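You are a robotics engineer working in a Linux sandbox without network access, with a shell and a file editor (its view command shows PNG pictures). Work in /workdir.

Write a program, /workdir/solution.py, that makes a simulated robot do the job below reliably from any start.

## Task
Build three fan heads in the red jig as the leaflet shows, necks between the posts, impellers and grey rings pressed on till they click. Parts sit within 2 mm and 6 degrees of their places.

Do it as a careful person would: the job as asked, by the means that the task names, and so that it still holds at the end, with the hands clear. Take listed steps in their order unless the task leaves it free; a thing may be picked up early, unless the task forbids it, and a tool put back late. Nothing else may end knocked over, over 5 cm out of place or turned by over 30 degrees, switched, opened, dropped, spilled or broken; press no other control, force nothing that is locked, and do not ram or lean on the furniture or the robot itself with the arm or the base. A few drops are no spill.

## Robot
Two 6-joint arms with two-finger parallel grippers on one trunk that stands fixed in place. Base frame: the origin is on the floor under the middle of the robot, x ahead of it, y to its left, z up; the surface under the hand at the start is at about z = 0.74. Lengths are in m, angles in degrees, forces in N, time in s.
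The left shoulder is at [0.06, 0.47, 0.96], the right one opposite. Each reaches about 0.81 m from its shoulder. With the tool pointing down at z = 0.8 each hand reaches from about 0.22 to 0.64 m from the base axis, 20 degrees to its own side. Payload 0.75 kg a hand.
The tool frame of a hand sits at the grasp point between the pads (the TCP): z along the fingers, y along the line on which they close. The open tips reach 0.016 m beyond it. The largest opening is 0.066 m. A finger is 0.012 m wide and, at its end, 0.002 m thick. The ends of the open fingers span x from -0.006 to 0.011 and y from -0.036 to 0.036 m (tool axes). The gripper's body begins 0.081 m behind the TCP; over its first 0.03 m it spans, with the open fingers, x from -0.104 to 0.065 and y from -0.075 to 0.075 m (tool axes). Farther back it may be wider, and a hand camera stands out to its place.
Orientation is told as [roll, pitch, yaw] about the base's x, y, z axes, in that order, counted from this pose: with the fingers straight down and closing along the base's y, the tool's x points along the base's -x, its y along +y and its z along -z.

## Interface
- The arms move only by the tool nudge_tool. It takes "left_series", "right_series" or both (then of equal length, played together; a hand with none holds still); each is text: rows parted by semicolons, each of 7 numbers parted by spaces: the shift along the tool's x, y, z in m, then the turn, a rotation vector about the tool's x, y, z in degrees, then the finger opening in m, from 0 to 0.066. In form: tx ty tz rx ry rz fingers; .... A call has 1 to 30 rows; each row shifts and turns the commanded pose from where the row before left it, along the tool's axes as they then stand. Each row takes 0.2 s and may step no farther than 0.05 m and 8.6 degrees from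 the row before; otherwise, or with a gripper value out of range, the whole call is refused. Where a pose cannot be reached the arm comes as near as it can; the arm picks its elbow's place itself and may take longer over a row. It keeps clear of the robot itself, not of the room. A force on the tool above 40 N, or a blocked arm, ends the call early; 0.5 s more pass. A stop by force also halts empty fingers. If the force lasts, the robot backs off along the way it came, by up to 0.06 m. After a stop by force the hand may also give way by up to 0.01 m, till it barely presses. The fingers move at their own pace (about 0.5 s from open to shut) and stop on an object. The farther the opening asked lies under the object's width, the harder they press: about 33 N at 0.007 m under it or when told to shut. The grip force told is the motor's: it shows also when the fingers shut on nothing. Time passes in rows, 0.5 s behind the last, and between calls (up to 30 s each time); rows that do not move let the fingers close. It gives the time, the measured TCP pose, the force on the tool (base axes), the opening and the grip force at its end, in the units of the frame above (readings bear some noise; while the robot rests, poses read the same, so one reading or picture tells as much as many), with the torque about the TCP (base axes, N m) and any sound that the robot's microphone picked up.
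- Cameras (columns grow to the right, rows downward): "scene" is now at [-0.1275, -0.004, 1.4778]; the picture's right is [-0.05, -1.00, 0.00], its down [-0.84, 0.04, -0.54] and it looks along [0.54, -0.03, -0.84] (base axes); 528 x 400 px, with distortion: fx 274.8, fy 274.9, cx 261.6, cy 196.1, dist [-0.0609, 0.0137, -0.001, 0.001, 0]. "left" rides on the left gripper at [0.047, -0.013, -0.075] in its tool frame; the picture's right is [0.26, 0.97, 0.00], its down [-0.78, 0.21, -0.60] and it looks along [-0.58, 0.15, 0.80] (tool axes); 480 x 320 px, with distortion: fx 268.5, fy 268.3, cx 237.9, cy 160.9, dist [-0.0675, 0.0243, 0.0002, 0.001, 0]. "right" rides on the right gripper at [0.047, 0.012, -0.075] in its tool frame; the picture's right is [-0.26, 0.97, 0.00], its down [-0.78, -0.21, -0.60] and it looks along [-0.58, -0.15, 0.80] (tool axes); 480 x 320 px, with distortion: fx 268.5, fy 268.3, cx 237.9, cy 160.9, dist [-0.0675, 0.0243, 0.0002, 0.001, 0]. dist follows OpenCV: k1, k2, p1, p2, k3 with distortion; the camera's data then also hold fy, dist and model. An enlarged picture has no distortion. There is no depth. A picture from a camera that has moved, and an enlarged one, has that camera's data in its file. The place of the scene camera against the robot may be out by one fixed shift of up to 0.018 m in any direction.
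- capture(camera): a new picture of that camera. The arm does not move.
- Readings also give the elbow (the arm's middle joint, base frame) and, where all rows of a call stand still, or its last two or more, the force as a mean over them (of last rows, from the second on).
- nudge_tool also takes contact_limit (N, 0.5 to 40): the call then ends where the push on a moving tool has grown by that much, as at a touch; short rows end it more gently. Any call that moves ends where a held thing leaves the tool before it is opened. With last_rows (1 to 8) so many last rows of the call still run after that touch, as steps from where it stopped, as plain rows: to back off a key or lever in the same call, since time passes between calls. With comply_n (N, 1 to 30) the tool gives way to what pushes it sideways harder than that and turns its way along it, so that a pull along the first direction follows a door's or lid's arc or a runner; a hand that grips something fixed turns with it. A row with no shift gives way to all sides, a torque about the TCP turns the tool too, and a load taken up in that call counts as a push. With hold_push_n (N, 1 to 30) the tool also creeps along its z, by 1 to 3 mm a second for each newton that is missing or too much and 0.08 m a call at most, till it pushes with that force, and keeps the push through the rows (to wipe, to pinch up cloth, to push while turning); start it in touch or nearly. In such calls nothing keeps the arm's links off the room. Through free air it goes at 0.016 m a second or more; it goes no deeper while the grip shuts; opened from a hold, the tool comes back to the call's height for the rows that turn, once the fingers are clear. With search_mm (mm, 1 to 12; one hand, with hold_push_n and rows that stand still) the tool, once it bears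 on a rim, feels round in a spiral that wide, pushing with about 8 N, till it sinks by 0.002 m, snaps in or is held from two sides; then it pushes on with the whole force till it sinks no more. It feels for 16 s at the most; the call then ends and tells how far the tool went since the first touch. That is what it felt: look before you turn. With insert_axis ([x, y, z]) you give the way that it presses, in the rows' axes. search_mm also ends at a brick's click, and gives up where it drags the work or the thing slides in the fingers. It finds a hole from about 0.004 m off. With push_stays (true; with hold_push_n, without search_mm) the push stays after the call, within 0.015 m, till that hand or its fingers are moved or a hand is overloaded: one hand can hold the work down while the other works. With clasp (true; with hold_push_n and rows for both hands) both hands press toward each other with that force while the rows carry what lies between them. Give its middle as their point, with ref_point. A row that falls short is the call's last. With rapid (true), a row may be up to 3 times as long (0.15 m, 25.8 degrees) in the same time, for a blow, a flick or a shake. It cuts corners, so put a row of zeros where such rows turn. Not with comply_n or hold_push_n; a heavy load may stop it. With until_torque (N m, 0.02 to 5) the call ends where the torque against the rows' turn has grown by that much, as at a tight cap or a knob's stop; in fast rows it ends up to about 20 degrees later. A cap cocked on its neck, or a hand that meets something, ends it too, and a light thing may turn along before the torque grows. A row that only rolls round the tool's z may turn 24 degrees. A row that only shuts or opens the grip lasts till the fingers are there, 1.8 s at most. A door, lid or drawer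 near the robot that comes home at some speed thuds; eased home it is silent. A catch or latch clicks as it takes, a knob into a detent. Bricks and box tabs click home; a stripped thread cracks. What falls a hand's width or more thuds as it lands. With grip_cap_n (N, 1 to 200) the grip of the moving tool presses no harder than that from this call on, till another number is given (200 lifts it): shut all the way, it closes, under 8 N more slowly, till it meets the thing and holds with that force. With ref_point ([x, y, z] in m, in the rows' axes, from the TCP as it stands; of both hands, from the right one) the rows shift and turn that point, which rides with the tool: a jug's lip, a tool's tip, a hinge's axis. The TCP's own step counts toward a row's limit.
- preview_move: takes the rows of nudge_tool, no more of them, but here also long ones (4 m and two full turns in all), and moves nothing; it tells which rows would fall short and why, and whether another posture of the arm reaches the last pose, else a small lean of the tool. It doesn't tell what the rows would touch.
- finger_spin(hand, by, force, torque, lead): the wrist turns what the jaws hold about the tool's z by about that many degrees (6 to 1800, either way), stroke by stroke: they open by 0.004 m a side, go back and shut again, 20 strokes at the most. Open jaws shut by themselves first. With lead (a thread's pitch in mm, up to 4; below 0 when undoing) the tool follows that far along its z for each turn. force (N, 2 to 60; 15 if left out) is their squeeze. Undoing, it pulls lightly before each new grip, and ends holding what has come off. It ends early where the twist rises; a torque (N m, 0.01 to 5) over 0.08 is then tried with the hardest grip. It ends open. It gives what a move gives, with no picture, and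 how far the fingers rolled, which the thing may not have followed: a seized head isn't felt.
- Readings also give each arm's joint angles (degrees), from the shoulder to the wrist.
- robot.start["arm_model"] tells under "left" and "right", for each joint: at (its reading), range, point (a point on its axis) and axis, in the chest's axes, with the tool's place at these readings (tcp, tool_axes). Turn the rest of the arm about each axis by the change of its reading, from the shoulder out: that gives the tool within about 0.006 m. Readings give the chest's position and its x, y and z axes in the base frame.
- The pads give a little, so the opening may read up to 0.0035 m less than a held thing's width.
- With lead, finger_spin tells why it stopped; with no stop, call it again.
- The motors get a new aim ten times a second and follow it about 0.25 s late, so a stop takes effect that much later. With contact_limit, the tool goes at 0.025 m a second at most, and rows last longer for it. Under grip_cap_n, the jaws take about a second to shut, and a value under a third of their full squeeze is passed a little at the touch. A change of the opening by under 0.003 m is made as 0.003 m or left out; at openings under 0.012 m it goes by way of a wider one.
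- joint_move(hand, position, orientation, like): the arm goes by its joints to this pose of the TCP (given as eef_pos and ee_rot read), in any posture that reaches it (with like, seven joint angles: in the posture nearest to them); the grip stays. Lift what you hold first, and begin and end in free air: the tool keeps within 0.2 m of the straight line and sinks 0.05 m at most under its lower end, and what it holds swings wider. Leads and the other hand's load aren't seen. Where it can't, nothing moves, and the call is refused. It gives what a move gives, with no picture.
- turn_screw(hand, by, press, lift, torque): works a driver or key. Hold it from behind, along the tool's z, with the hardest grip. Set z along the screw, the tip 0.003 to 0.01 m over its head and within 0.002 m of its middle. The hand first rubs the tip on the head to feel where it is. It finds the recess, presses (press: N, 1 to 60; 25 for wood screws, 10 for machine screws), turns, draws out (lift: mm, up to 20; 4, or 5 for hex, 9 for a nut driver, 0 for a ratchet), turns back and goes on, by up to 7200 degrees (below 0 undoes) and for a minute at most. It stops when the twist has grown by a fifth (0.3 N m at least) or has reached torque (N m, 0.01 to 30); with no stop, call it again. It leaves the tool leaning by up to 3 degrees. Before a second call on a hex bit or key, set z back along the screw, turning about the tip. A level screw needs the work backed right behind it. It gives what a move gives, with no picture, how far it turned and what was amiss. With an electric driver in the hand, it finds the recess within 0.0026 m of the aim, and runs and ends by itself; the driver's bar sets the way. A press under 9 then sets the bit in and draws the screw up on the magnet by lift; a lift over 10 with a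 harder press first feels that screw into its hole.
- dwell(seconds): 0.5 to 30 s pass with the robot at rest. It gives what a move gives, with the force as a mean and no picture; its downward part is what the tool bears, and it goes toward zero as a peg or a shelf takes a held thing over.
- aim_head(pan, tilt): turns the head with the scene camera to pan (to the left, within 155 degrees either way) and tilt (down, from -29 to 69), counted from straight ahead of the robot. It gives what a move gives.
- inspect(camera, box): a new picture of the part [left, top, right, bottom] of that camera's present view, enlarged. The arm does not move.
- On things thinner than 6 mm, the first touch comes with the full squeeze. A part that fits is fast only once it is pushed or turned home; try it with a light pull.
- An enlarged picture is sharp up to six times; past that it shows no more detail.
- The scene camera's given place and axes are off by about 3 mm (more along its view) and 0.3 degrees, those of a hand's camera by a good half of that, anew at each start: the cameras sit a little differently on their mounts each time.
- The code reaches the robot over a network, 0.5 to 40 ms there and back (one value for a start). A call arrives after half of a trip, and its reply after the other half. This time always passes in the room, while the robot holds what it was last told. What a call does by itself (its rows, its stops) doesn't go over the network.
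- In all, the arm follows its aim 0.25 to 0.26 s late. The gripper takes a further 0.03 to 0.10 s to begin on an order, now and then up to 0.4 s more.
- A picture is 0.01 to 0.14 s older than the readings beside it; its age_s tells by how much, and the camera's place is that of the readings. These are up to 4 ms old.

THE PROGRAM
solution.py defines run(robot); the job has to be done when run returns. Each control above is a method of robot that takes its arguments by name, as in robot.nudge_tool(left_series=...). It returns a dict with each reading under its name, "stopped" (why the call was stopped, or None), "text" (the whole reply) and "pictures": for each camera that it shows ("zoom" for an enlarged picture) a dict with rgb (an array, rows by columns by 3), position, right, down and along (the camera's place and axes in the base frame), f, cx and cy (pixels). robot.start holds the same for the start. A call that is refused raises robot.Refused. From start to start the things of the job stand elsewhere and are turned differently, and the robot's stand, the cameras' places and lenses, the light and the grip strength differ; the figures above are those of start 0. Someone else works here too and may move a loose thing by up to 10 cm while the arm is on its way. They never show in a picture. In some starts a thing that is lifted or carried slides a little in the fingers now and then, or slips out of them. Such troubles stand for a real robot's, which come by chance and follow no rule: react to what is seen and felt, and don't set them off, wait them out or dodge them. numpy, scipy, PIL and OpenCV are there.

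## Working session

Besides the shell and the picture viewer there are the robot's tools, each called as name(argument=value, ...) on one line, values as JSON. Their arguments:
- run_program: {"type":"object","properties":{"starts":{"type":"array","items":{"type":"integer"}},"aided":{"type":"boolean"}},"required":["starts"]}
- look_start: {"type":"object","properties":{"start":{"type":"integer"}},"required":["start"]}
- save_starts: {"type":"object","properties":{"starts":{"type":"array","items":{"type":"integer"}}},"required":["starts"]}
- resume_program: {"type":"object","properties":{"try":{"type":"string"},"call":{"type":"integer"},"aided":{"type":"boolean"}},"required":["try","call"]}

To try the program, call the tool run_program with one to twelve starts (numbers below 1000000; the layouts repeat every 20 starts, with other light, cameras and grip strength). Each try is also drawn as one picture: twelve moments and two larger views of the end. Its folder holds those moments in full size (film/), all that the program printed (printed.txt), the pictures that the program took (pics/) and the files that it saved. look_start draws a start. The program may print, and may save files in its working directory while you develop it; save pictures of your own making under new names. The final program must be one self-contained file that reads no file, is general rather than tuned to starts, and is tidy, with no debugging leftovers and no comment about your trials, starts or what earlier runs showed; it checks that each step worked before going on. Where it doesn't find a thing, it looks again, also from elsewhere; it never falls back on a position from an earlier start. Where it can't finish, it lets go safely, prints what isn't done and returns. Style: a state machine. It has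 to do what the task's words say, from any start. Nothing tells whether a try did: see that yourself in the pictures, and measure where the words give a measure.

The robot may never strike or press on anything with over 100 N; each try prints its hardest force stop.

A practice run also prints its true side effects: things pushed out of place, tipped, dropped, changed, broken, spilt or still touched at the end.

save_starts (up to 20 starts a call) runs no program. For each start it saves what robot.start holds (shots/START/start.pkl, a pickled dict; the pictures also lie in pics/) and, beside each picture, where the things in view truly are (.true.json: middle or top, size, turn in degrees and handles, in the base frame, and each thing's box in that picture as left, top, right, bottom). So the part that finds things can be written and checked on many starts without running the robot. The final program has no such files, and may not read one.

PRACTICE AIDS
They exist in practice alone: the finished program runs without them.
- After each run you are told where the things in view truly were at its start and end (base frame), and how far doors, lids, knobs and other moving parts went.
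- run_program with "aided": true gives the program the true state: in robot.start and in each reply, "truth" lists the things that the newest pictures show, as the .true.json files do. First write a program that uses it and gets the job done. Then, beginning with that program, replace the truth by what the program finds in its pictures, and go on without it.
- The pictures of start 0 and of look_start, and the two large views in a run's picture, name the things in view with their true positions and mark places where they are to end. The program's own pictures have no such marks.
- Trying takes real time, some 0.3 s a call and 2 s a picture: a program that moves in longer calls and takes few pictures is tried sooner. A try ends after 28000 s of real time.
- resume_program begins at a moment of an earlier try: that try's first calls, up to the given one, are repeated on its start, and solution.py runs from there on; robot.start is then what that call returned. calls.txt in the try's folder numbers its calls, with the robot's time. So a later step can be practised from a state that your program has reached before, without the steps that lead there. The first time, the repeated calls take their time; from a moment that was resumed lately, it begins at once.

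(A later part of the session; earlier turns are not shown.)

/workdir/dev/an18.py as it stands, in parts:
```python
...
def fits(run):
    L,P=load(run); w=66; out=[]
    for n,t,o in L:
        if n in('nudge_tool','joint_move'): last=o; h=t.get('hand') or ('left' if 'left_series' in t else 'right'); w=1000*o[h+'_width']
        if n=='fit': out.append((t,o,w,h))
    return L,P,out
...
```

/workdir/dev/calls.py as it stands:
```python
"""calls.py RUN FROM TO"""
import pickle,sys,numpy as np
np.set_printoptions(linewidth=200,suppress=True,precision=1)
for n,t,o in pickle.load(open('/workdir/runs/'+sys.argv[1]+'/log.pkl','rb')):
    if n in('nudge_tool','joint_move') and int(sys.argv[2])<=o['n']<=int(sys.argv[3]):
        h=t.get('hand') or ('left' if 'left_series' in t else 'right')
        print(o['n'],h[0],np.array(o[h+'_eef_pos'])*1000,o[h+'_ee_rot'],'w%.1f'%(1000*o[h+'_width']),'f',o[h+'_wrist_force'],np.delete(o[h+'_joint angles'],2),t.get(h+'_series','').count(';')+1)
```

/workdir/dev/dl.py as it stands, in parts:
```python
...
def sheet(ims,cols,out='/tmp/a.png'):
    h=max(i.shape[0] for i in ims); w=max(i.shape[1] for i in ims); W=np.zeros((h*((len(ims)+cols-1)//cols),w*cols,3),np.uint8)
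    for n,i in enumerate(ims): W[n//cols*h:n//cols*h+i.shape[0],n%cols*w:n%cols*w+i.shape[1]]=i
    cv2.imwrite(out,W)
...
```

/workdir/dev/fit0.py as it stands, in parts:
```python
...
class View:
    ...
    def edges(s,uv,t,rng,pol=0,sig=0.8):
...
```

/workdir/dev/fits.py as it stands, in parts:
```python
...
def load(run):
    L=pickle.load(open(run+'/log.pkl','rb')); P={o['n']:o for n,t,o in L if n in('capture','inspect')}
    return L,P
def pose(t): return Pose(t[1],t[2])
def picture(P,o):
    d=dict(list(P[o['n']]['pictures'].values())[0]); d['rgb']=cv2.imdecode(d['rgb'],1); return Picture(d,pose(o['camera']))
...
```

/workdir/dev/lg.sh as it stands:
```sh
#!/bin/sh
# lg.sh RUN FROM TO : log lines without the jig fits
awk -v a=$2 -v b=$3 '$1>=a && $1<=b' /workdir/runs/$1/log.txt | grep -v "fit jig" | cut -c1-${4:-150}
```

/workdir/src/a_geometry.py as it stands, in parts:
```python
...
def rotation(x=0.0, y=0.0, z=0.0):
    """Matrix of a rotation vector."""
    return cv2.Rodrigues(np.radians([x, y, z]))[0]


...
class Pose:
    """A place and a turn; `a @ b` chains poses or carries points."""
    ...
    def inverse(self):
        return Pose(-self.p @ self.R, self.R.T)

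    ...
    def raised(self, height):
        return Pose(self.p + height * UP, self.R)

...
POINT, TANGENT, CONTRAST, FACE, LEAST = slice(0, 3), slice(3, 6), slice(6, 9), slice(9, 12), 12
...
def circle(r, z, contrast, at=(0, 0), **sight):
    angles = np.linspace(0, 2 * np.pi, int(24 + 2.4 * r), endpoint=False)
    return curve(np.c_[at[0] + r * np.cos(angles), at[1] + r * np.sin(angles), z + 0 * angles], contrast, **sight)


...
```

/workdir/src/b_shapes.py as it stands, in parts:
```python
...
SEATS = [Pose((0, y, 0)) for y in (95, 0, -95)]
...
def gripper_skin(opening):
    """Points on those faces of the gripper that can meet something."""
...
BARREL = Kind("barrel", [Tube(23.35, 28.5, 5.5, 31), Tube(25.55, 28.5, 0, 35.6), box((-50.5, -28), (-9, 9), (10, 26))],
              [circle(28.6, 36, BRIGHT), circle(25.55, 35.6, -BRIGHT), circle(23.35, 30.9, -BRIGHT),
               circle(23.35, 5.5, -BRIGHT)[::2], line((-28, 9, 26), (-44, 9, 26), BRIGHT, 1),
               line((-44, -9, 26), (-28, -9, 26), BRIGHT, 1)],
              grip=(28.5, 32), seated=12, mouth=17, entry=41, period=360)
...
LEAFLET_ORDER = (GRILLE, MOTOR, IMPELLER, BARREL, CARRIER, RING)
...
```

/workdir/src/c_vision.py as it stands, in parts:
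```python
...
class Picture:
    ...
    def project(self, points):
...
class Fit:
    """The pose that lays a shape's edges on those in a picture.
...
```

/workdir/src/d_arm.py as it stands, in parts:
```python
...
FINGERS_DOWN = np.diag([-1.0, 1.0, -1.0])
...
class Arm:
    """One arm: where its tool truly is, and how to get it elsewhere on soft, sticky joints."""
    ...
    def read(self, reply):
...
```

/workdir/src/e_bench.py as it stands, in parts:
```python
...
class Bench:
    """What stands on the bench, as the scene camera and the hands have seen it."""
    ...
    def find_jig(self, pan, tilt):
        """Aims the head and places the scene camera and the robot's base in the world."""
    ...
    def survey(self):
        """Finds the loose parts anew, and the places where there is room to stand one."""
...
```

run_program(starts=[43,45,46,47,48,49])

```text
start 43: the program ran to its end; ended at 841 s after 771 calls; force stops 0; side effects: none; picture: runs/021_start43/film.png
truly, at the start (base frame, m): rear grille middle [0.505, 0.213, 0.752], turned -77.0 degrees; small motor middle [0.389, -0.286, 0.758], turned 44.0 degrees; head barrel middle [0.417, 0.211, 0.762], turned -94.0 degrees; circuit board carrier middle [0.542, -0.258, 0.752], turned 178.0 degrees; rear grille middle [0.504, 0.307, 0.752], turned -55.0 degrees; small motor middle [0.404, -0.374, 0.758], turned 53.0 degrees; head barrel middle [0.413, 0.3, 0.762], turned -89.0 degrees; circuit board carrier middle [0.557, -0.346, 0.752], turned -3.0 degrees; rear grille middle [0.498, 0.395, 0.752], turned 114.0 degrees; small motor middle [0.421, -0.465, 0.758], turned -54.0 degrees; head barrel middle [0.407, 0.388, 0.762], turned -83.0 degrees; circuit board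 carrier middle [0.571, -0.433, 0.752], turned -57.0 degrees; black impeller middle [0.457, -0.276, 0.752], turned 105.0 degrees; grey front ring middle [0.592, 0.222, 0.75], turned -117.0 degrees; black impeller middle [0.477, -0.363, 0.752], turned 173.0 degrees; grey front ring middle [0.587, 0.308, 0.75], turned -93.0 degrees
truly, at the end (base frame, m): head barrel middle [0.533, 0.085, 0.78], turned -90.0 degrees; circuit board carrier middle [0.544, 0.085, 0.801], turned -129.0 degrees; head barrel middle [0.532, -0.01, 0.78], turned -90.0 degrees; circuit board carrier middle [0.542, -0.01, 0.801], turned 15.0 degrees; head barrel middle [0.533, -0.105, 0.78], turned -90.0 degrees; circuit board carrier middle [0.544, -0.105, 0.801], turned -38.0 degrees; grey front ring middle [0.544, 0.085, 0.804], turned -125.0 degrees; grey front ring middle [0.543, -0.01, 0.804], turned -123.0 degrees; grey front ring middle [0.544, -0.105, 0.804], turned 83.0 degrees; motor tray middle [0.484, -0.36, 0.745], turned -79.0 degrees; housing tray middle [0.494, 0.304, 0.745], turned -87.0 degrees; cable box middle [0.398, 0.772, 0.75], turned -82.0 degrees
motor, head 1: [172] it is not where it was
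All three fan heads are built.
real 1070 cpu 93 calls 771

start 45: the program ran to its end; ended at 1063 s after 1092 calls; force stops 0; side effects: none; picture: runs/021_start45/film.png
truly, at the start (base frame, m): rear grille middle [0.56, 0.263, 0.752], turned -72.0 degrees; small motor middle [0.475, -0.262, 0.758], turned 18.0 degrees; head barrel middle [0.472, 0.253, 0.762], turned -89.0 degrees; circuit board carrier middle [0.624, -0.305, 0.752], turned 151.0 degrees; rear grille middle [0.549, 0.356, 0.752], turned -49.0 degrees; small motor middle [0.449, -0.348, 0.758], turned 27.0 degrees; head barrel middle [0.46, 0.341, 0.762], turned -84.0 degrees; circuit board carrier middle [0.599, -0.391, 0.752], turned -30.0 degrees; rear grille middle [0.536, 0.443, 0.752], turned 119.0 degrees; small motor middle [0.424, -0.436, 0.758], turned -81.0 degrees; head barrel middle [0.446, 0.428, 0.762], turned -77.0 degrees; circuit board carrier middle [0.572, -0.475, 0.752], turned -83.0 degrees; black impeller middle [0.54, -0.283, 0.752], turned 79.0 degrees; grey front ring middle [0.645, 0.28, 0.75], turned -112.0 degrees; black impeller middle [0.519, -0.37, 0.752], turned 147.0 degrees; grey front ring middle [0.632, 0.365, 0.75], turned -87.0 degrees
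truly, at the end (base frame, m): rear grille middle [0.493, 0.085, 0.758], turned -80.0 degrees; head barrel middle [0.486, 0.093, 0.782], turned -120.0 degrees; circuit board carrier middle [0.494, -0.009, 0.801], turned -179.0 degrees; rear grille middle [0.494, -0.009, 0.758], turned -45.0 degrees; head barrel middle [0.483, -0.01, 0.78], turned -89.0 degrees; circuit board carrier middle [0.492, -0.103, 0.801], turned 0.0 degrees; rear grille middle [0.493, -0.104, 0.758], turned 5.0 degrees; head barrel middle [0.482, -0.104, 0.78], turned -88.0 degrees; circuit board carrier middle [0.572, -0.475, 0.752], turned -83.0 degrees; black impeller middle [0.493, 0.085, 0.782], turned 116.0 degrees; grey front ring middle [0.494, -0.01, 0.804], turned -134.0 degrees; black impeller middle [0.494, -0.009, 0.782], turned -169.0 degrees; grey front ring middle [0.493, -0.104, 0.804], turned -131.0 degrees; black impeller middle [0.493, -0.104, 0.782], turned -179.0 degrees; grey front ring middle [0.621, 0.454, 0.75], turned 172.0 degrees; motor tray middle [0.527, -0.37, 0.745], turned -106.0 degrees
circuit board carrier, head 1: [528] the arm does not settle
circuit board carrier, head 1: [547] it sticks
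circuit board carrier, head 1: [556] it sticks
circuit board carrier, head 1: [570] it sticks
circuit board carrier, head 1: [578] it sticks
circuit board carrier, head 1: [579] it has slid in the fingers
circuit board carrier, head 1: [618] the arm does not settle
circuit board carrier, head 1: [633] the arm does not settle
circuit board carrier, head 1: [644] it sticks
circuit board carrier, head 1: [645] it has slid in the fingers
circuit board carrier, head 1: [697] it sticks
circuit board carrier, head 1: [709] it sticks
circuit board carrier, head 1: [710] it has slid in the fingers
circuit board carrier, head 1: [746] it sticks
circuit board carrier, head 1: [747] it has slid in the fingers
circuit board carrier, head 1: [784] it sticks
circuit board carrier, head 1: [785] it has slid in the fingers
circuit board carrier, head 1: [821] it sticks
circuit board carrier, head 1: [822] it has slid in the fingers
circuit board carrier, head 1: [864] it sticks
circuit board carrier, head 1: [865] it has slid in the fingers
circuit board carrier, head 1: [912] it sticks
circuit board carrier, head 1: [933] it sticks
grey ring, head 3: [1029] it is not where it was
grey ring, head 3: [1071] the arm does not settle
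Not done: circuit board carrier of head 1, grey ring of head 1
real 1455 cpu 96 calls 1092

start 46: the program ran to its end; ended at 793 s after 731 calls; force stops 0; side effects: none; picture: runs/021_start46/film.png
truly, at the start (base frame, m): rear grille middle [0.439, 0.196, 0.752], turned -94.0 degrees; small motor middle [0.391, -0.385, 0.758], turned 63.0 degrees; head barrel middle [0.354, 0.221, 0.762], turned -111.0 degrees; circuit board carrier middle [0.526, -0.309, 0.752], turned -163.0 degrees; rear grille middle [0.465, 0.287, 0.752], turned -72.0 degrees; small motor middle [0.434, -0.464, 0.758], turned 72.0 degrees; head barrel middle [0.376, 0.307, 0.762], turned -106.0 degrees; circuit board carrier middle [0.569, -0.388, 0.752], turned 15.0 degrees; rear grille middle [0.485, 0.372, 0.752], turned 97.0 degrees; small motor middle [0.478, -0.544, 0.758], turned -36.0 degrees; head barrel middle [0.396, 0.393, 0.762], turned -100.0 degrees; circuit board carrier middle [0.61, -0.466, 0.752], turned -38.0 degrees; black impeller middle [0.452, -0.354, 0.752], turned 124.0 degrees; grey front ring middle [0.524, 0.18, 0.75], turned -134.0 degrees; black impeller middle [0.498, -0.43, 0.752], turned -168.0 degrees; grey front ring middle [0.545, 0.263, 0.75], turned -110.0 degrees
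truly, at the end (base frame, m): rear grille middle [0.493, 0.035, 0.758], turned -121.0 degrees; head barrel middle [0.482, 0.035, 0.78], turned -90.0 degrees; circuit board carrier middle [0.493, 0.035, 0.801], turned -126.0 degrees; rear grille middle [0.494, -0.06, 0.758], turned -158.0 degrees; head barrel middle [0.482, -0.06, 0.78], turned -89.0 degrees; circuit board carrier middle [0.493, -0.059, 0.801], turned 59.0 degrees; rear grille middle [0.493, -0.155, 0.758], turned -2.0 degrees; head barrel middle [0.482, -0.156, 0.78], turned -92.0 degrees; circuit board carrier middle [0.493, -0.156, 0.801], turned 0.0 degrees; grey front ring middle [0.493, 0.035, 0.804], turned -166.0 degrees; grey front ring middle [0.493, -0.059, 0.804], turned -142.0 degrees; grey front ring middle [0.493, -0.156, 0.804], turned 88.0 degrees; motor tray middle [0.504, -0.425, 0.745], turned -61.0 degrees; housing tray middle [0.454, 0.287, 0.745], turned -104.0 degrees; cable box middle [0.347, 0.723, 0.75], turned -82.0 degrees; spare cell box middle [0.439, 0.718, 0.752], turned -96.0 degrees
rear grille, head 1: [49] it is not where it was
motor, head 2: [242] it has slid in the fingers
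All three fan heads are built.
real 1011 cpu 88 calls 731

start 47: the program ran to its end; ended at 667 s after 597 calls; force stops 0; side effects: none; picture: runs/021_start47/film.png
truly, at the start (base frame, m): rear grille middle [0.5, 0.248, 0.752], turned -96.0 degrees; small motor middle [0.455, -0.309, 0.758], turned 58.0 degrees; head barrel middle [0.416, 0.276, 0.762], turned -113.0 degrees; circuit board carrier middle [0.597, -0.245, 0.752], turned -168.0 degrees; rear grille middle [0.529, 0.338, 0.752], turned -74.0 degrees; small motor middle [0.491, -0.391, 0.758], turned 67.0 degrees; head barrel middle [0.442, 0.361, 0.762], turned -108.0 degrees; circuit board carrier middle [0.633, -0.327, 0.752], turned 10.0 degrees; rear grille middle [0.553, 0.422, 0.752], turned 94.0 degrees; small motor middle [0.529, -0.475, 0.758], turned -40.0 degrees; head barrel middle [0.465, 0.446, 0.762], turned -102.0 degrees; circuit board carrier middle [0.667, -0.409, 0.752], turned -43.0 degrees; black impeller middle [0.518, -0.283, 0.752], turned 119.0 degrees; grey front ring middle [0.585, 0.228, 0.75], turned -137.0 degrees; black impeller middle [0.559, -0.363, 0.752], turned -173.0 degrees; grey front ring middle [0.608, 0.311, 0.75], turned -112.0 degrees
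truly, at the end (base frame, m): rear grille middle [0.543, 0.085, 0.758], turned -87.0 degrees; head barrel middle [0.531, 0.085, 0.78], turned -90.0 degrees; circuit board carrier middle [0.542, 0.086, 0.801], turned -106.0 degrees; rear grille middle [0.543, -0.01, 0.758], turned -94.0 degrees; head barrel middle [0.533, -0.01, 0.78], turned -89.0 degrees; circuit board carrier middle [0.543, -0.009, 0.801], turned 39.0 degrees; rear grille middle [0.267, 0.03, 0.748], turned 50.0 degrees; small motor middle [0.529, -0.475, 0.758], turned -40.0 degrees; head barrel middle [0.465, 0.446, 0.762], turned -102.0 degrees; circuit board carrier middle [0.667, -0.409, 0.752], turned -43.0 degrees; black impeller middle [0.543, 0.085, 0.782], turned 177.0 degrees; grey front ring middle [0.542, 0.085, 0.804], turned -171.0 degrees; black impeller middle [0.543, -0.01, 0.782], turned -150.0 degrees; grey front ring middle [0.544, -0.01, 0.804], turned -143.0 degrees; black impeller middle [0.591, -0.444, 0.752], turned 180.0 degrees; grey front ring middle [0.635, 0.397, 0.75], turned 147.0 degrees
rear grille, head 3: [131] it is not where it was
rear grille, head 3: [143] none is found within reach
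rear grille, head 3: [156] none is found within reach
rear grille, head 3: [169] none is found within reach
rear grille, head 3: [182] none is found within reach
rear grille, head 3: [195] none is found within reach
Not done: rear grille of head 3, motor of head 3, impeller of head 3, barrel of head 3, circuit board carrier of head 3, grey ring of head 3
real 897 cpu 131 calls 597

start 48: the program ran to its end; ended at 851 s after 759 calls; force stops 0; side effects: none; picture: runs/021_start48/film.png
truly, at the start (base frame, m): rear grille middle [0.577, 0.199, 0.752], turned -54.0 degrees; small motor middle [0.498, -0.368, 0.758], turned 52.0 degrees; head barrel middle [0.497, 0.162, 0.762], turned -70.0 degrees; circuit board carrier middle [0.645, -0.319, 0.752], turned -174.0 degrees; rear grille middle [0.538, 0.285, 0.752], turned -31.0 degrees; small motor middle [0.525, -0.454, 0.758], turned 61.0 degrees; head barrel middle [0.458, 0.243, 0.762], turned -65.0 degrees; circuit board carrier middle [0.673, -0.405, 0.752], turned 4.0 degrees; rear grille middle [0.498, 0.363, 0.752], turned 137.0 degrees; small motor middle [0.554, -0.541, 0.758], turned -46.0 degrees; head barrel middle [0.417, 0.321, 0.762], turned -59.0 degrees; circuit board carrier middle [0.698, -0.489, 0.752], turned -49.0 degrees; black impeller middle [0.563, -0.349, 0.752], turned 113.0 degrees; grey front ring middle [0.653, 0.242, 0.75], turned -94.0 degrees; black impeller middle [0.595, -0.432, 0.752], turned -179.0 degrees; grey front ring middle [0.614, 0.319, 0.75], turned -69.0 degrees
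truly, at the end (base frame, m): head barrel middle [0.583, 0.035, 0.78], turned -89.0 degrees; circuit board carrier middle [0.594, 0.035, 0.801], turned -109.0 degrees; head barrel middle [0.582, -0.06, 0.78], turned -90.0 degrees; circuit board carrier middle [0.593, -0.06, 0.801], turned 38.0 degrees; rear grille middle [0.594, -0.155, 0.758], turned 29.0 degrees; head barrel middle [0.417, 0.321, 0.762], turned -59.0 degrees; circuit board carrier middle [0.698, -0.489, 0.752], turned -49.0 degrees; grey front ring middle [0.593, 0.035, 0.804], turned -106.0 degrees; grey front ring middle [0.593, -0.06, 0.804], turned -122.0 degrees; black impeller middle [0.632, -0.43, 0.752], turned 130.0 degrees; grey front ring middle [0.575, 0.4, 0.75], turned -170.0 degrees; housing tray middle [0.53, 0.278, 0.745], turned -64.0 degrees; motor tray middle [0.601, -0.429, 0.745], turned -71.0 degrees; spare cell box middle [0.539, 0.718, 0.752], turned -96.0 degrees
impeller, head 3: [408] a move was cut short: stopped in row 6 (right hand): the held thing left the tool; the commanded pose is now the measured one
impeller, head 3: [424] none is found within reach
impeller, head 3: [437] none is found within reach
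impeller, head 3: [450] none is found within reach
impeller, head 3: [463] none is found within reach
impeller, head 3: [476] none is found within reach
grey ring, head 2: [690] it is not where it was
Not done: impeller of head 3, barrel of head 3, circuit board carrier of head 3, grey ring of head 3
real 1123 cpu 152 calls 759

start 49: the program ran to its end; ended at 843 s after 755 calls; force stops 0; side effects: none; picture: runs/021_start49/film.png
truly, at the start (base frame, m): rear grille middle [0.546, 0.206, 0.752], turned -83.0 degrees; small motor middle [0.416, -0.308, 0.758], turned 33.0 degrees; head barrel middle [0.458, 0.213, 0.762], turned -100.0 degrees; circuit board carrier middle [0.571, -0.311, 0.752], turned 166.0 degrees; rear grille middle [0.555, 0.299, 0.752], turned -61.0 degrees; small motor middle [0.413, -0.398, 0.758], turned 42.0 degrees; head barrel middle [0.464, 0.302, 0.762], turned -95.0 degrees; circuit board carrier middle [0.568, -0.401, 0.752], turned -15.0 degrees; rear grille middle [0.559, 0.387, 0.752], turned 108.0 degrees; small motor middle [0.411, -0.49, 0.758], turned -66.0 degrees; head barrel middle [0.468, 0.39, 0.762], turned -89.0 degrees; circuit board carrier middle [0.564, -0.489, 0.752], turned -68.0 degrees; black impeller middle [0.484, -0.312, 0.752], turned 93.0 degrees; grey front ring middle [0.633, 0.205, 0.75], turned -124.0 degrees; black impeller middle [0.486, -0.401, 0.752], turned 162.0 degrees; grey front ring middle [0.637, 0.291, 0.75], turned -99.0 degrees
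truly, at the end (base frame, m): rear grille middle [0.543, 0.035, 0.758], turned -73.0 degrees; head barrel middle [0.532, 0.035, 0.78], turned -89.0 degrees; circuit board carrier middle [0.543, 0.036, 0.801], turned -172.0 degrees; rear grille middle [0.543, -0.06, 0.758], turned -152.0 degrees; head barrel middle [0.532, -0.06, 0.78], turned -90.0 degrees; circuit board carrier middle [0.543, -0.06, 0.801], turned 7.0 degrees; rear grille middle [0.544, -0.155, 0.758], turned 5.0 degrees; head barrel middle [0.533, -0.155, 0.78], turned -90.0 degrees; circuit board carrier middle [0.544, -0.155, 0.801], turned -37.0 degrees; grey front ring middle [0.543, 0.036, 0.804], turned -148.0 degrees; grey front ring middle [0.543, -0.06, 0.804], turned -128.0 degrees; grey front ring middle [0.544, -0.155, 0.804], turned 91.0 degrees; motor tray middle [0.493, -0.4, 0.745], turned -91.0 degrees; cable box middle [0.398, 0.722, 0.75], turned -82.0 degrees; spare cell box middle [0.489, 0.718, 0.752], turned -96.0 degrees; housing tray middle [0.544, 0.297, 0.745], turned -93.0 degrees
grey ring, head 2: [662] it does not sit right
All three fan heads are built.
real 1065 cpu 82 calls 755
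```

```bash
cd /workdir && sh dev/lg.sh 021_start48 396 425 | grep -v "fit motor\|fit rear"; python3 dev/fits.py runs/021_start48 416,417,418,419,420,421,422,423 4 0.9; ls runs/021_start48 runs/021_start48/film
```

```text
 405   452 LIFT w 14.6 e [-1.4  0.5 -1.8 -0.1  0.5 -0.1]
 407   453       fit impeller 0.99/104 [ 1.1 -0.5 -0.1  0.1 -0.   0.2]
 407   453     watch True slide [ 1.1 -0.5 -0.1  0.1 -0.   0.2]
 407   453 TRANSPORT
 408   456   !! nudge_tool stopped in row 6 (right hand): the held thing left the tool; the commanded pose is now the measured one ['stopped in row 6 
 408   456 ### SETBACK a move was cut short: stopped in row 6 (right hand): the held thing left the tool; the commanded pose is now the measured one
 408   456 RECOVER
 412   460 SURVEY
 424   463    FOUND 17 Counter({'ring': 3, 'rier': 3, 'rrel': 3})
 424   463 ### SETBACK none is found within reach
 424   463 LOOK_AGAIN
runs/021_start48:
calls.txt
film
film.png
log.pkl
log.txt
pics
printed.txt
solution.py

runs/021_start48/film:
00_0s.png
01_37s.png
02_78s.png
03_121s.png
04_173s.png
05_248s.png
06_311s.png
07_428s.png
08_527s.png
09_650s.png
10_762s.png
11_851s.png
```

View /tmp/a.png

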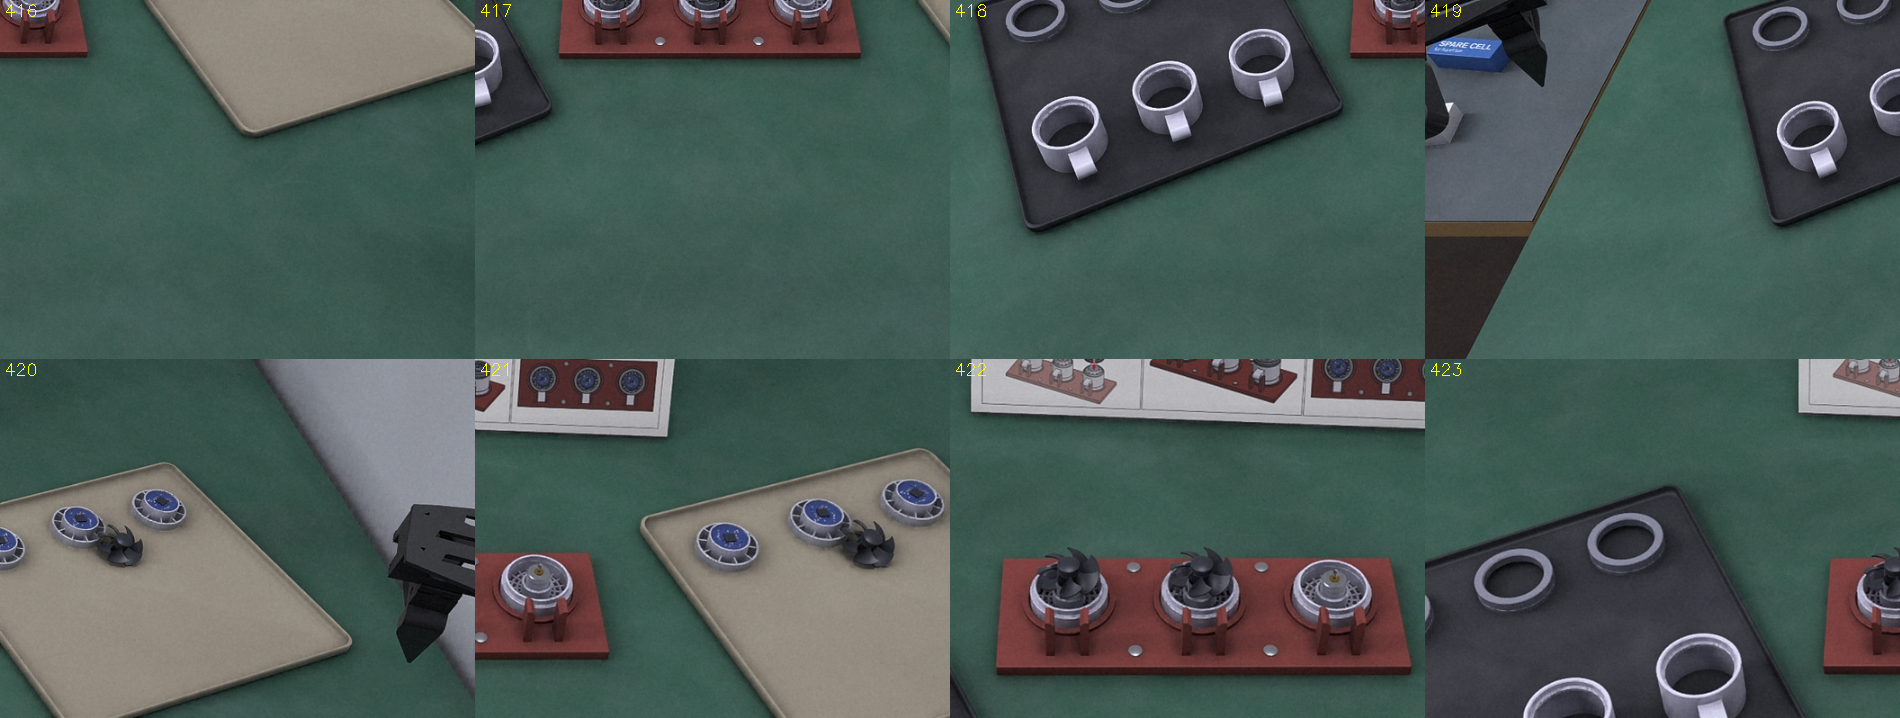

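```bash
cd /workdir && cat > dev/replay.py <<'E'
"""replay.py RUN FIRST_INSPECT_CALL : redo a survey from a log"""
exec(open('/workdir/dev/dl.py').read())
def bench_at(run,first):
    L=pickle.load(open(f'/workdir/runs/{run}/log.pkl','rb'))
    def dec(o):
        o=dict(o); o['pictures']={a:dict(b,rgb=cv2.imdecode(b['rgb'],1)) for a,b in o['pictures'].items()}; return o
    C={o['n']:(n,t,o) for n,t,o in L if n not in('fit','note','start')}
    aim=max(n for n in C if C[n][0]=='aim_head' and n<first)
    class R:
        start=L[0][2]; n=aim+1
        def aim_head(s,**k): pass
        def capture(s,**k): s.n+=1; return dec(C[s.n-1][2])
        def inspect(s,**k): s.n+=1; return dec(C[s.n-1][2])
    r=R(); b=Bench(r); assert b.find_jig(0,45); r.n=first
    return b,r,L,C
if __name__=='__main__':
    b,r,L,C=bench_at(sys.argv[1],int(sys.argv[2]))
    _f=Fit.__init__
    def f(s,pic,shape,*a,**k):
        _f(s,pic,shape,*a,**k)
        if s.match>0.4: print(r.n-1,[K.name for K in LEAFLET_ORDER if K.shape is shape],'%.2f'%s.match,b.base.inverse()@s.pose.p,round(s.pose.tilt))
    if len(sys.argv)>3: Fit.__init__=f
    b.survey()
    for p in b.parts: print(p.kind.name,b.base.inverse()@p.pose.p)
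E
python3 dev/replay.py 021_start48 415 v | grep -i "impeller" | head -30; echo; python3 dev/replay.py 021_start47 134 v | grep grille; sh dev/lg.sh 021_start47 120 143
```

```text
416 ['impeller'] 0.42 [ 424.46 -382.88  743.66] 0
418 ['impeller'] 0.42 [518.99 162.28 743.86] 0
419 ['impeller'] 0.44 [395.26 303.74 744.06] 0
420 ['impeller'] 0.49 [ 637.44 -449.72  743.88] 0
420 ['impeller'] 0.48 [ 691.41 -501.84  743.62] 0
420 ['impeller'] 0.43 [ 660.08 -427.42  743.84] 0
420 ['impeller'] 0.48 [ 660.27 -500.21  743.81] 0
420 ['impeller'] 0.45 [ 617.3  -450.43  744.2 ] 0
421 ['impeller'] 0.43 [ 640.27 -331.01  743.78] 0
421 ['impeller'] 0.42 [ 669.15 -417.03  743.61] 0
421 ['impeller'] 0.42 [ 613.82 -327.56  744.1 ] 0
421 ['impeller'] 0.47 [ 593.44 -186.45  743.8 ] 0
424 ['impeller'] 0.49 [570.62 392.12 743.56] 0

140 ['rear grille'] 0.54 [ 607.23 -322.65  743.74] 0
140 ['rear grille'] 0.56 [ 640.96 -403.29  743.82] 0
141 ['rear grille'] 0.93 [528.42  -9.12 745.74] 0
142 ['rear grille'] 0.85 [529.55  86.66 743.75] 0
rear grille [528.42  -9.12 745.74]
rear grille [529.55  86.66 743.75]
 120   156       fit rear grille 0.68/337 [-0.1 -0.1 -0.3 -0.7  0.5 -0.1]
 120   156     watch True slide [-0.1 -0.1 -0.3 -0.7  0.5 -0.1]
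 122   157     push 2.5 f [-3.1  4.2  6.7]
 127   169 APPROACH right rear grille [-175.9   45.1   -9.7] seat 2 t30 h44/4 c4
 129   174       fit rear grille 0.80/353 [-11.4   1.9   0.   -0.2  -0.2   1.1]
 129   174 APPROACH right rear grille [-187.3   47.    -9.7] seat 2 t30 h44/4 c4
 131   176       fit rear grille 0.06/353 [  3.9 -10.   -0.    0.   -0.   -0.2]
 131   176 ### SETBACK it is not where it was
 131   176 SURVEY
 143   181    FOUND 17 Counter({'ring': 3, 'rier': 3, 'otor': 3, 'rrel': 3, 'ller': 3})
 143   181 ### SETBACK none is found within reach
 143   181 LOOK_AGAIN
```

```bash
cd /workdir && grep -n "APPROACH\|SEATED\|SETBACK" runs/021_start45/log.txt | awk -F: '{print $2}' | awk '$1>380 && $1<550' | cut -c1-120
```

```text
 387   438    SEATED impeller 2 True [-0.3 -0.3  0. ]
 390   449 APPROACH left barrel [ -9.6 263.3  -6.6] seat 0 t30 h-12/-12 c3
 427   480    SEATED barrel 0 True [0.8 0.9 0. ]
 427   480 APPROACH left barrel [-21.5 353.   -6.8] seat 1 t30 h-8/-8 c4
 464   514    SEATED barrel 1 True [ 0.8 -0.8  0. ]
 464   514 APPROACH left barrel [-35.6 440.9  -6.7] seat 2 t42 h-60/-60 c20
 500   555    SEATED barrel 2 True [0.1 0.5 0. ]
 503   565 APPROACH right circuit board carrier [ 132.6 -296.1   -6.1] seat 0 t33 h8/44 c5
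 528   587 ### SETBACK the arm does not settle
 547   600 ### SETBACK it sticks
```

```bash
cd /workdir && sh dev/lg.sh 021_start45 478 530 | grep -v "fit" | cut -c1-130; python3 - <<'E'
import pickle
L=pickle.load(open('/workdir/runs/021_start45/log.pkl','rb'))
print([o['n'] for n,t,o in L if n=='capture' and 420<o['n']<530])
E
```

```text
 478   537     watch True slide [ 0.5  0.8  0.2  0.5 -0.   0.2]
 478   537 TRANSPORT
 479   542 ALIGN
 480   542     watch True slide [ 0.2  0.1 -0.   0.1 -0.4 -0. ] at [-2.1  0.5 44.4  0.4 -0.3 -0.6] f [-5.3  5.6  2.9]
 484   544     watch True slide [ 0.1  0.1  0.1  0.2 -0.2  0. ] at [-0.1 -0.1 33.2  0.2 -0.2  0.4] f [ 1.8 -1.1 -0.6]
 484   544 LOWER [  0.1   0.1 -28.2  -0.2   0.2  -0.4]
 485   545     push 2 f [0.5 0.6 3.3]
 486   545     watch True slide [ 0.   0.3  0.1  0.6 -0.  -0. ] at [-1.6  2.9 22.6  1.3  0.3  0.6] f [0.5 0.6 3.3]
 487   546     push 2 f [-4.8  6.3  2.6]
 488   546     watch True slide [-0.   0.1  0.1  0.2 -0.   0.1] at [-2.3  2.8 11.1  1.4  0.8  1.1] f [-4.8  6.3  2.6]
 489   547     push 2 f [ 3.5 -3.2  4.2]
 490   547     watch True slide [-0.3  0.2 -0.   0.2  0.6 -1.4] at [-0.   2.   4.6  1.   0.9 -0.5] f [ 3.5 -3.2  4.2]
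 491   548     push 2 f [ 1.1 -0.3  6.3]
 492   548     watch True slide [-0.1 -0.   0.2 -0.3 -0.1  0.1] at [ 1.2  1.3  3.4  0.6  0.1 -0.6] f [ 1.1 -0.3  6.3]
 493   549     push 4 f [-2.8  5.1  7. ]
 494   549     watch True slide [ 0.  -0.2  0.2 -0.3 -0.1  0.5] at [ 0.1  1.2 -0.1  0.2  0.1 -0.1] f [-2.8  5.1  7. ]
 494   549 SETTLE
 495   550     push 7 f [ 9.3 -9.9  9.2]
 496   551     push 1 f [ 2.7 -2.1  3.2]
 496   551 RELEASE
 499   555 VERIFY
 500   555    SEATED barrel 2 True [0.1 0.5 0. ]
 503   565 APPROACH right circuit board carrier [ 132.6 -296.1   -6.1] seat 0 t33 h8/44 c5
 505   568 GRASP
 510   572 LIFT w 31.2 e [ 0.1 -0.8  0.8  0.4 -0.6  0. ]
 512   573     watch True slide [ 0.4  1.   0.3 -0.2  0.2  0. ]
 512   573 TRANSPORT
 513   577 ALIGN
 514   577     watch True slide [0.  0.1 0.  0.2 0.  0. ] at [-4.   1.7 14.8 -0.6  0.6  0.3] f [-13.8 -18.6   1.5]
 521   582     watch True slide [ 0.   0.  -0.   0.1 -0.2  0. ] at [ 0.6  2.4 12.7 -0.  -0.  -0.8] f [-4.5 -7.3  0.1]
 528   587 ### SETBACK the arm does not settle
 528   587 ALIGN
 529   587     watch True slide [ 0.  -0.   0.  -0.  -0.1  0. ] at [ 2.4  2.6 18.2 -0.1 -0.1 -0.9] f [-13.  -16.1   0.5]
[427, 429, 431, 441, 443, 445, 447, 449, 451, 453, 464, 467, 469, 478, 480, 484, 486, 488, 490, 492, 494, 500, 505, 507, 512, 514, 521, 529]
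```

```bash
cd /workdir && python3 dev/fits.py runs/021_start45 427,464,480,494,500,514 3 1.1; python3 dev/calls.py 021_start45 479 503
```

```text
479 l [483.6 -98.6 849.7] [-0.3, 41.6, 119.0] w55.6 f [-5.3, 5.6, 2.9] [ 51.7  57.9  45.5  10.2  35.7 164.6] 20
481 l [486.7 -96.9 837.1] [-0.1, 41.5, 119.8] w55.6 f [-9.4, 12.9, 2.5] [ 51.4  59.1  45.5  10.2  34.5 164.9] 1
482 l [486.7 -97.8 838. ] [0.4, 41.8, 120.6] w55.6 f [-3.9, 5.0, -0.1] [ 51.5  59.2  45.5  10.2  34.2 165.5] 1
483 l [485.3 -99.  837.9] [0.3, 41.8, 120.4] w55.6 f [1.8, -1.1, -0.6] [ 51.6  59.2  45.5  10.1  34.3 165.5] 1
485 l [484.2 -96.8 827.4] [0.6, 41.1, 120.8] w55.6 f [0.5, 0.6, 3.3] [ 51.6  59.8  46.   10.   33.8 165.9] 2
487 l [484.  -96.8 816. ] [1.2, 40.9, 121.6] w55.6 f [-4.8, 6.3, 2.6] [ 51.6  60.8  46.   10.4  32.9 166.1] 2
489 l [486.  -97.5 809.5] [1.0, 41.7, 121.4] w55.6 f [3.5, -3.2, 4.2] [ 51.5  61.6  46.3  11.1  31.2 165.1] 2
491 l [486.9 -97.8 808.2] [0.3, 42.3, 120.6] w55.6 f [1.1, -0.3, 6.3] [ 51.5  61.7  46.6  11.1  30.1 164.5] 2
493 l [485.6 -97.8 804.5] [0.5, 42.3, 120.8] w55.6 f [-2.8, 5.1, 7.0] [ 51.6  61.7  47.2  11.5  29.4 164.3] 2
495 l [485.7 -97.9 804.2] [0.7, 42.5, 120.8] w55.6 f [9.3, -9.9, 9.2] [ 51.5  61.7  47.4  12.   29.2 163.7] 2
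496 l [485.7 -98.2 804.4] [0.3, 42.8, 120.5] w55.6 f [2.7, -2.1, 3.2] [ 51.5  61.7  47.6  12.   28.7 163.5] 2
497 l [486.  -98.1 804.8] [0.1, 42.8, 120.2] w65.5 f [3.8, -3.4, 0.4] [ 51.5  61.6  47.6  11.8  28.8 163.5] 2
498 l [485.8 -98.  838.9] [-0.1, 42.4, 119.9] w65.5 f [2.6, -2.3, -5.7] [ 51.5  58.5  46.8  10.5  32.9 164.8] 3
499 l [485.9 -98.1 839.4] [-0.1, 42.5, 119.9] w65.5 f [4.0, -2.4, -5.0] [ 51.5  58.5  46.8  10.5  32.9 164.8] 2
501 l [485.9 -98.  859.3] [0.0, 42.4, 120.1] w65.5 f [2.0, -1.9, -5.4] [ 51.5  57.   45.8   9.8  35.5 165.7] 1
502 l [ 398.4  396.6 1010.1] [14.3, 1.7, -99.3] w65.5 f [7.5, -2.3, 1.3] [ 13.9 -10.5 112.5  -3.1  63.9 -84.7] 30
503 l [300.4 469.1 997.7] [0.0, 9.4, -149.7] w65.5 f [5.7, -1.9, 2.1] [   4.7  -26.6  128.2   -5.8   70.7 -143.5] 7
```

View /tmp/a.png

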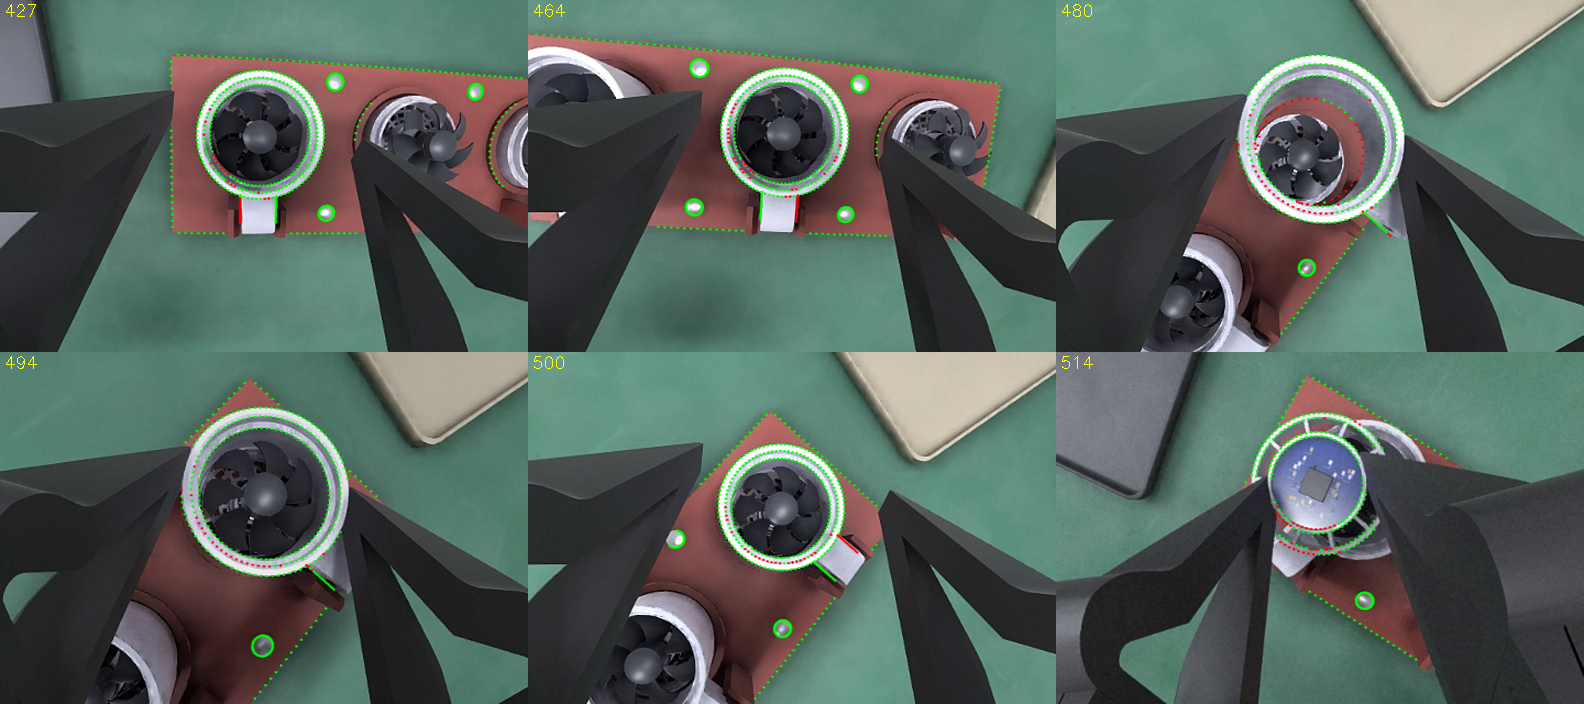

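```bash
cd /workdir && ls runs/021_start45/film && cat > dev/sweep.py <<'E'
"""sweep.py RUN FROM TO: lowest gripper clearance along the commanded rows, against finished barrels at the seats"""
exec(open('/workdir/dev/replay.py').read().split("if __name__")[0])
b,r,L,C=bench_at(sys.argv[1],9)
A={h:Arm(r,h) for h in ('left','right')}
last={}
for n in sorted(C):
    k,t,o=C[n]
    if k not in('nudge_tool','joint_move'): continue
    h=t.get('hand') or ('left' if 'left_series' in t else 'right')
    R=Rotation.from_euler('xyz',o[h+'_ee_rot'],degrees=True).as_matrix()@FINGERS_DOWN; end=Pose(1000*np.array(o[h+'_eef_pos']),R)
    if int(sys.argv[2])<=n<=int(sys.argv[3]) and k=='nudge_tool':
        p=last[h]; out=[]
        for row in t[h+'_series'].split(';'):
            v=np.array(row.split(),float); p=p@Pose(1000*v[:3],rotation(*v[3:6])); w=b.base@p
            pts=w@gripper_skin(1000*v[6]); low=pts[pts[:,2].argmin()]
            out.append('%s t%.0f low%s'%(np.round(w.p).astype(int),180-w.tilt,np.round(low).astype(int)))
        print(n,h); print('   '+'\n   '.join(out))
    last[h]=end
E
python3 dev/sweep.py 021_start45 479 479; python3 dev/sweep.py 021_start45 513 513
```

```text
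00_0s.png
01_37s.png
02_74s.png
03_115s.png
04_169s.png
05_246s.png
06_384s.png
07_530s.png
08_694s.png
09_811s.png
10_948s.png
11_1063s.png
479 left
   [-50 464  86] t42 low[-46 455  73]
   [-48 466 112] t42 low[-44 457  99]
   [-28 445 112] t41 low[-24 436  99]
   [ -9 421 111] t40 low[ -1 416  98]
   [  9 396 110] t39 low[ 16 390  96]
   [ 25 367 109] t38 low[ 31 361  95]
   [ 38 336 108] t37 low[ 45 330  94]
   [ 49 303 107] t36 low[ 56 297  93]
   [ 58 268 106] t36 low[ 64 262  92]
   [ 63 232 105] t35 low[ 70 226  91]
   [ 66 193 104] t35 low[ 72 188  91]
   [ 65 154 104] t36 low[ 71 148  90]
   [ 60 114 105] t36 low[ 66 108  91]
   [ 51  74 105] t37 low[58 68 92]
   [ 39  33 107] t38 low[46 27 93]
   [ 22  -7 109] t39 low[ 29 -13  95]
   [  2 -46 111] t41 low[  9 -53  98]
   [-22 -83 114] t43 low[-15 -91 101]
   [-22 -80  99] t42 low[-15 -87  86]
   [-22 -80  99] t42 low[-15 -87  86]
513 right
   [ 117 -283   70] t33 low[ 125 -284   56]
   [ 119 -281   97] t33 low[ 126 -283   83]
   [ 122 -241   96] t33 low[ 130 -242   82]
   [ 122 -201   95] t33 low[ 129 -201   81]
   [ 117 -160   94] t33 low[ 125 -160   80]
   [ 109 -118   92] t33 low[ 117 -118   78]
   [ 97 -78  91] t33 low[105 -77  77]
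   [ 81 -38  89] t33 low[ 88 -37  75]
   [61  1 88] t33 low[68  3 74]
   [37 38 86] t32 low[44 40 72]
   [10 73 84] t32 low[17 76 70]
   [-21 105  83] t32 low[-14 109  68]
   [-19 102  75] t32 low[-12 105  61]
   [-19 102  75] t32 low[-12 105  61]
```

```bash
cd /workdir && cat > /tmp/v.py <<'E'
import sys; sys.argv=['x']
src=open('/workdir/dev/fits.py').read().split("if __name__")[0]; exec(src)
L,P=load('runs/021_start45'); ims=[]
for c in (514,521,529):
    o=[o for n,t,o in L if n=='fit' and o['n']==c and t=='jig'][0]
    pic=picture(P,o); k=2
    im=cv2.resize(pic.rgb[...,::-1],None,fx=k,fy=k,interpolation=cv2.INTER_CUBIC).clip(0,255).astype(np.uint8)
    for u in pic.project(pose(o['pose'])@SEATS[0].raised(12)@BARREL.shape.edges[:93,POINT]): cv2.circle(im,tuple(np.round((u+.5)*k-.5).astype(int)),1,(0,0,255),-1)
    ims.append(np.ascontiguousarray(im[40:520,240:760]))
f=cv2.imread('runs/021_start45/film/07_530s.png'); print(f.shape)
ims.append(cv2.resize(f,(520,480)))
sheet(ims,4)
E
python3 /tmp/v.py; python3 dev/calls.py 021_start45 513 528
```

```text
(400, 640, 3)
513 r [482.6  81.7 830.9] [-0.9, 31.9, -137.5] w31.2 f [-13.8, -18.6, 1.5] [  54.    62.7   35.8   -6.7   50.1 -165.9] 14
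515 r [484.8  83.4 828.5] [-1.1, 32.7, -137.9] w31.2 f [-5.4, -7.1, 5.5] [  54.    63.2   35.6   -7.    49.1 -165.4] 1
516 r [484.8  82.9 828.9] [-1.1, 32.5, -137.9] w31.2 f [-0.6, 2.1, 1.4] [  54.    63.2   35.4   -7.    49.4 -165.4] 1
517 r [485.1  83.  828.6] [-1.1, 32.4, -138.0] w31.2 f [-12.1, -15.5, 4.1] [  54.    63.5   34.8   -7.    49.8 -165.4] 1
518 r [486.2  82.8 828.8] [-0.9, 32.4, -138.2] w31.2 f [2.7, 5.8, 2.5] [  54.    63.7   34.4   -7.3   50.1 -165. ] 1
519 r [486.7  82.5 828.8] [-1.0, 32.5, -138.6] w31.2 f [6.4, 10.5, 3.0] [  54.    63.7   34.5   -7.6   49.9 -164.6] 1
520 r [486.8  82.2 828.8] [-0.9, 32.5, -138.7] w31.2 f [-4.5, -7.3, 0.1] [  54.    63.6   34.6   -7.6   49.9 -164.4] 1
522 r [486.8  80.8 829.1] [-0.7, 32.0, -138.7] w31.2 f [-4.4, -6.3, 2.3] [  53.9   63.7   34.2   -7.7   50.8 -164.4] 1
523 r [487.   81.  828.4] [-0.8, 32.1, -138.9] w31.2 f [-11.0, -14.3, 6.8] [  53.9   63.8   34.2   -7.7   50.6 -164.2] 1
524 r [486.8  81.4 828.4] [-1.0, 32.1, -139.0] w31.2 f [0.9, 1.8, 2.8] [  54.    63.9   34.    -7.7   50.8 -164.1] 1
525 r [487.   82.9 828.1] [-1.1, 32.7, -138.9] w31.2 f [10.2, 16.0, 2.5] [  54.    63.8   34.5   -7.6   49.7 -164.2] 1
526 r [486.2  81.  828.7] [-0.9, 32.0, -138.9] w31.2 f [-6.5, -7.6, 3.2] [  54.    63.7   34.3   -7.6   50.8 -164.2] 1
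527 r [486.9  81.5 828.1] [-0.9, 32.3, -138.9] w31.2 f [-12.2, -13.5, 6.6] [  54.    63.8   34.3   -7.7   50.3 -164.2] 1
528 r [488.4  82.7 834.3] [-0.8, 32.5, -138.7] w31.2 f [-13.0, -16.1, 0.5] [  53.9   64.    32.6   -7.7   51.5 -164.6] 2
```

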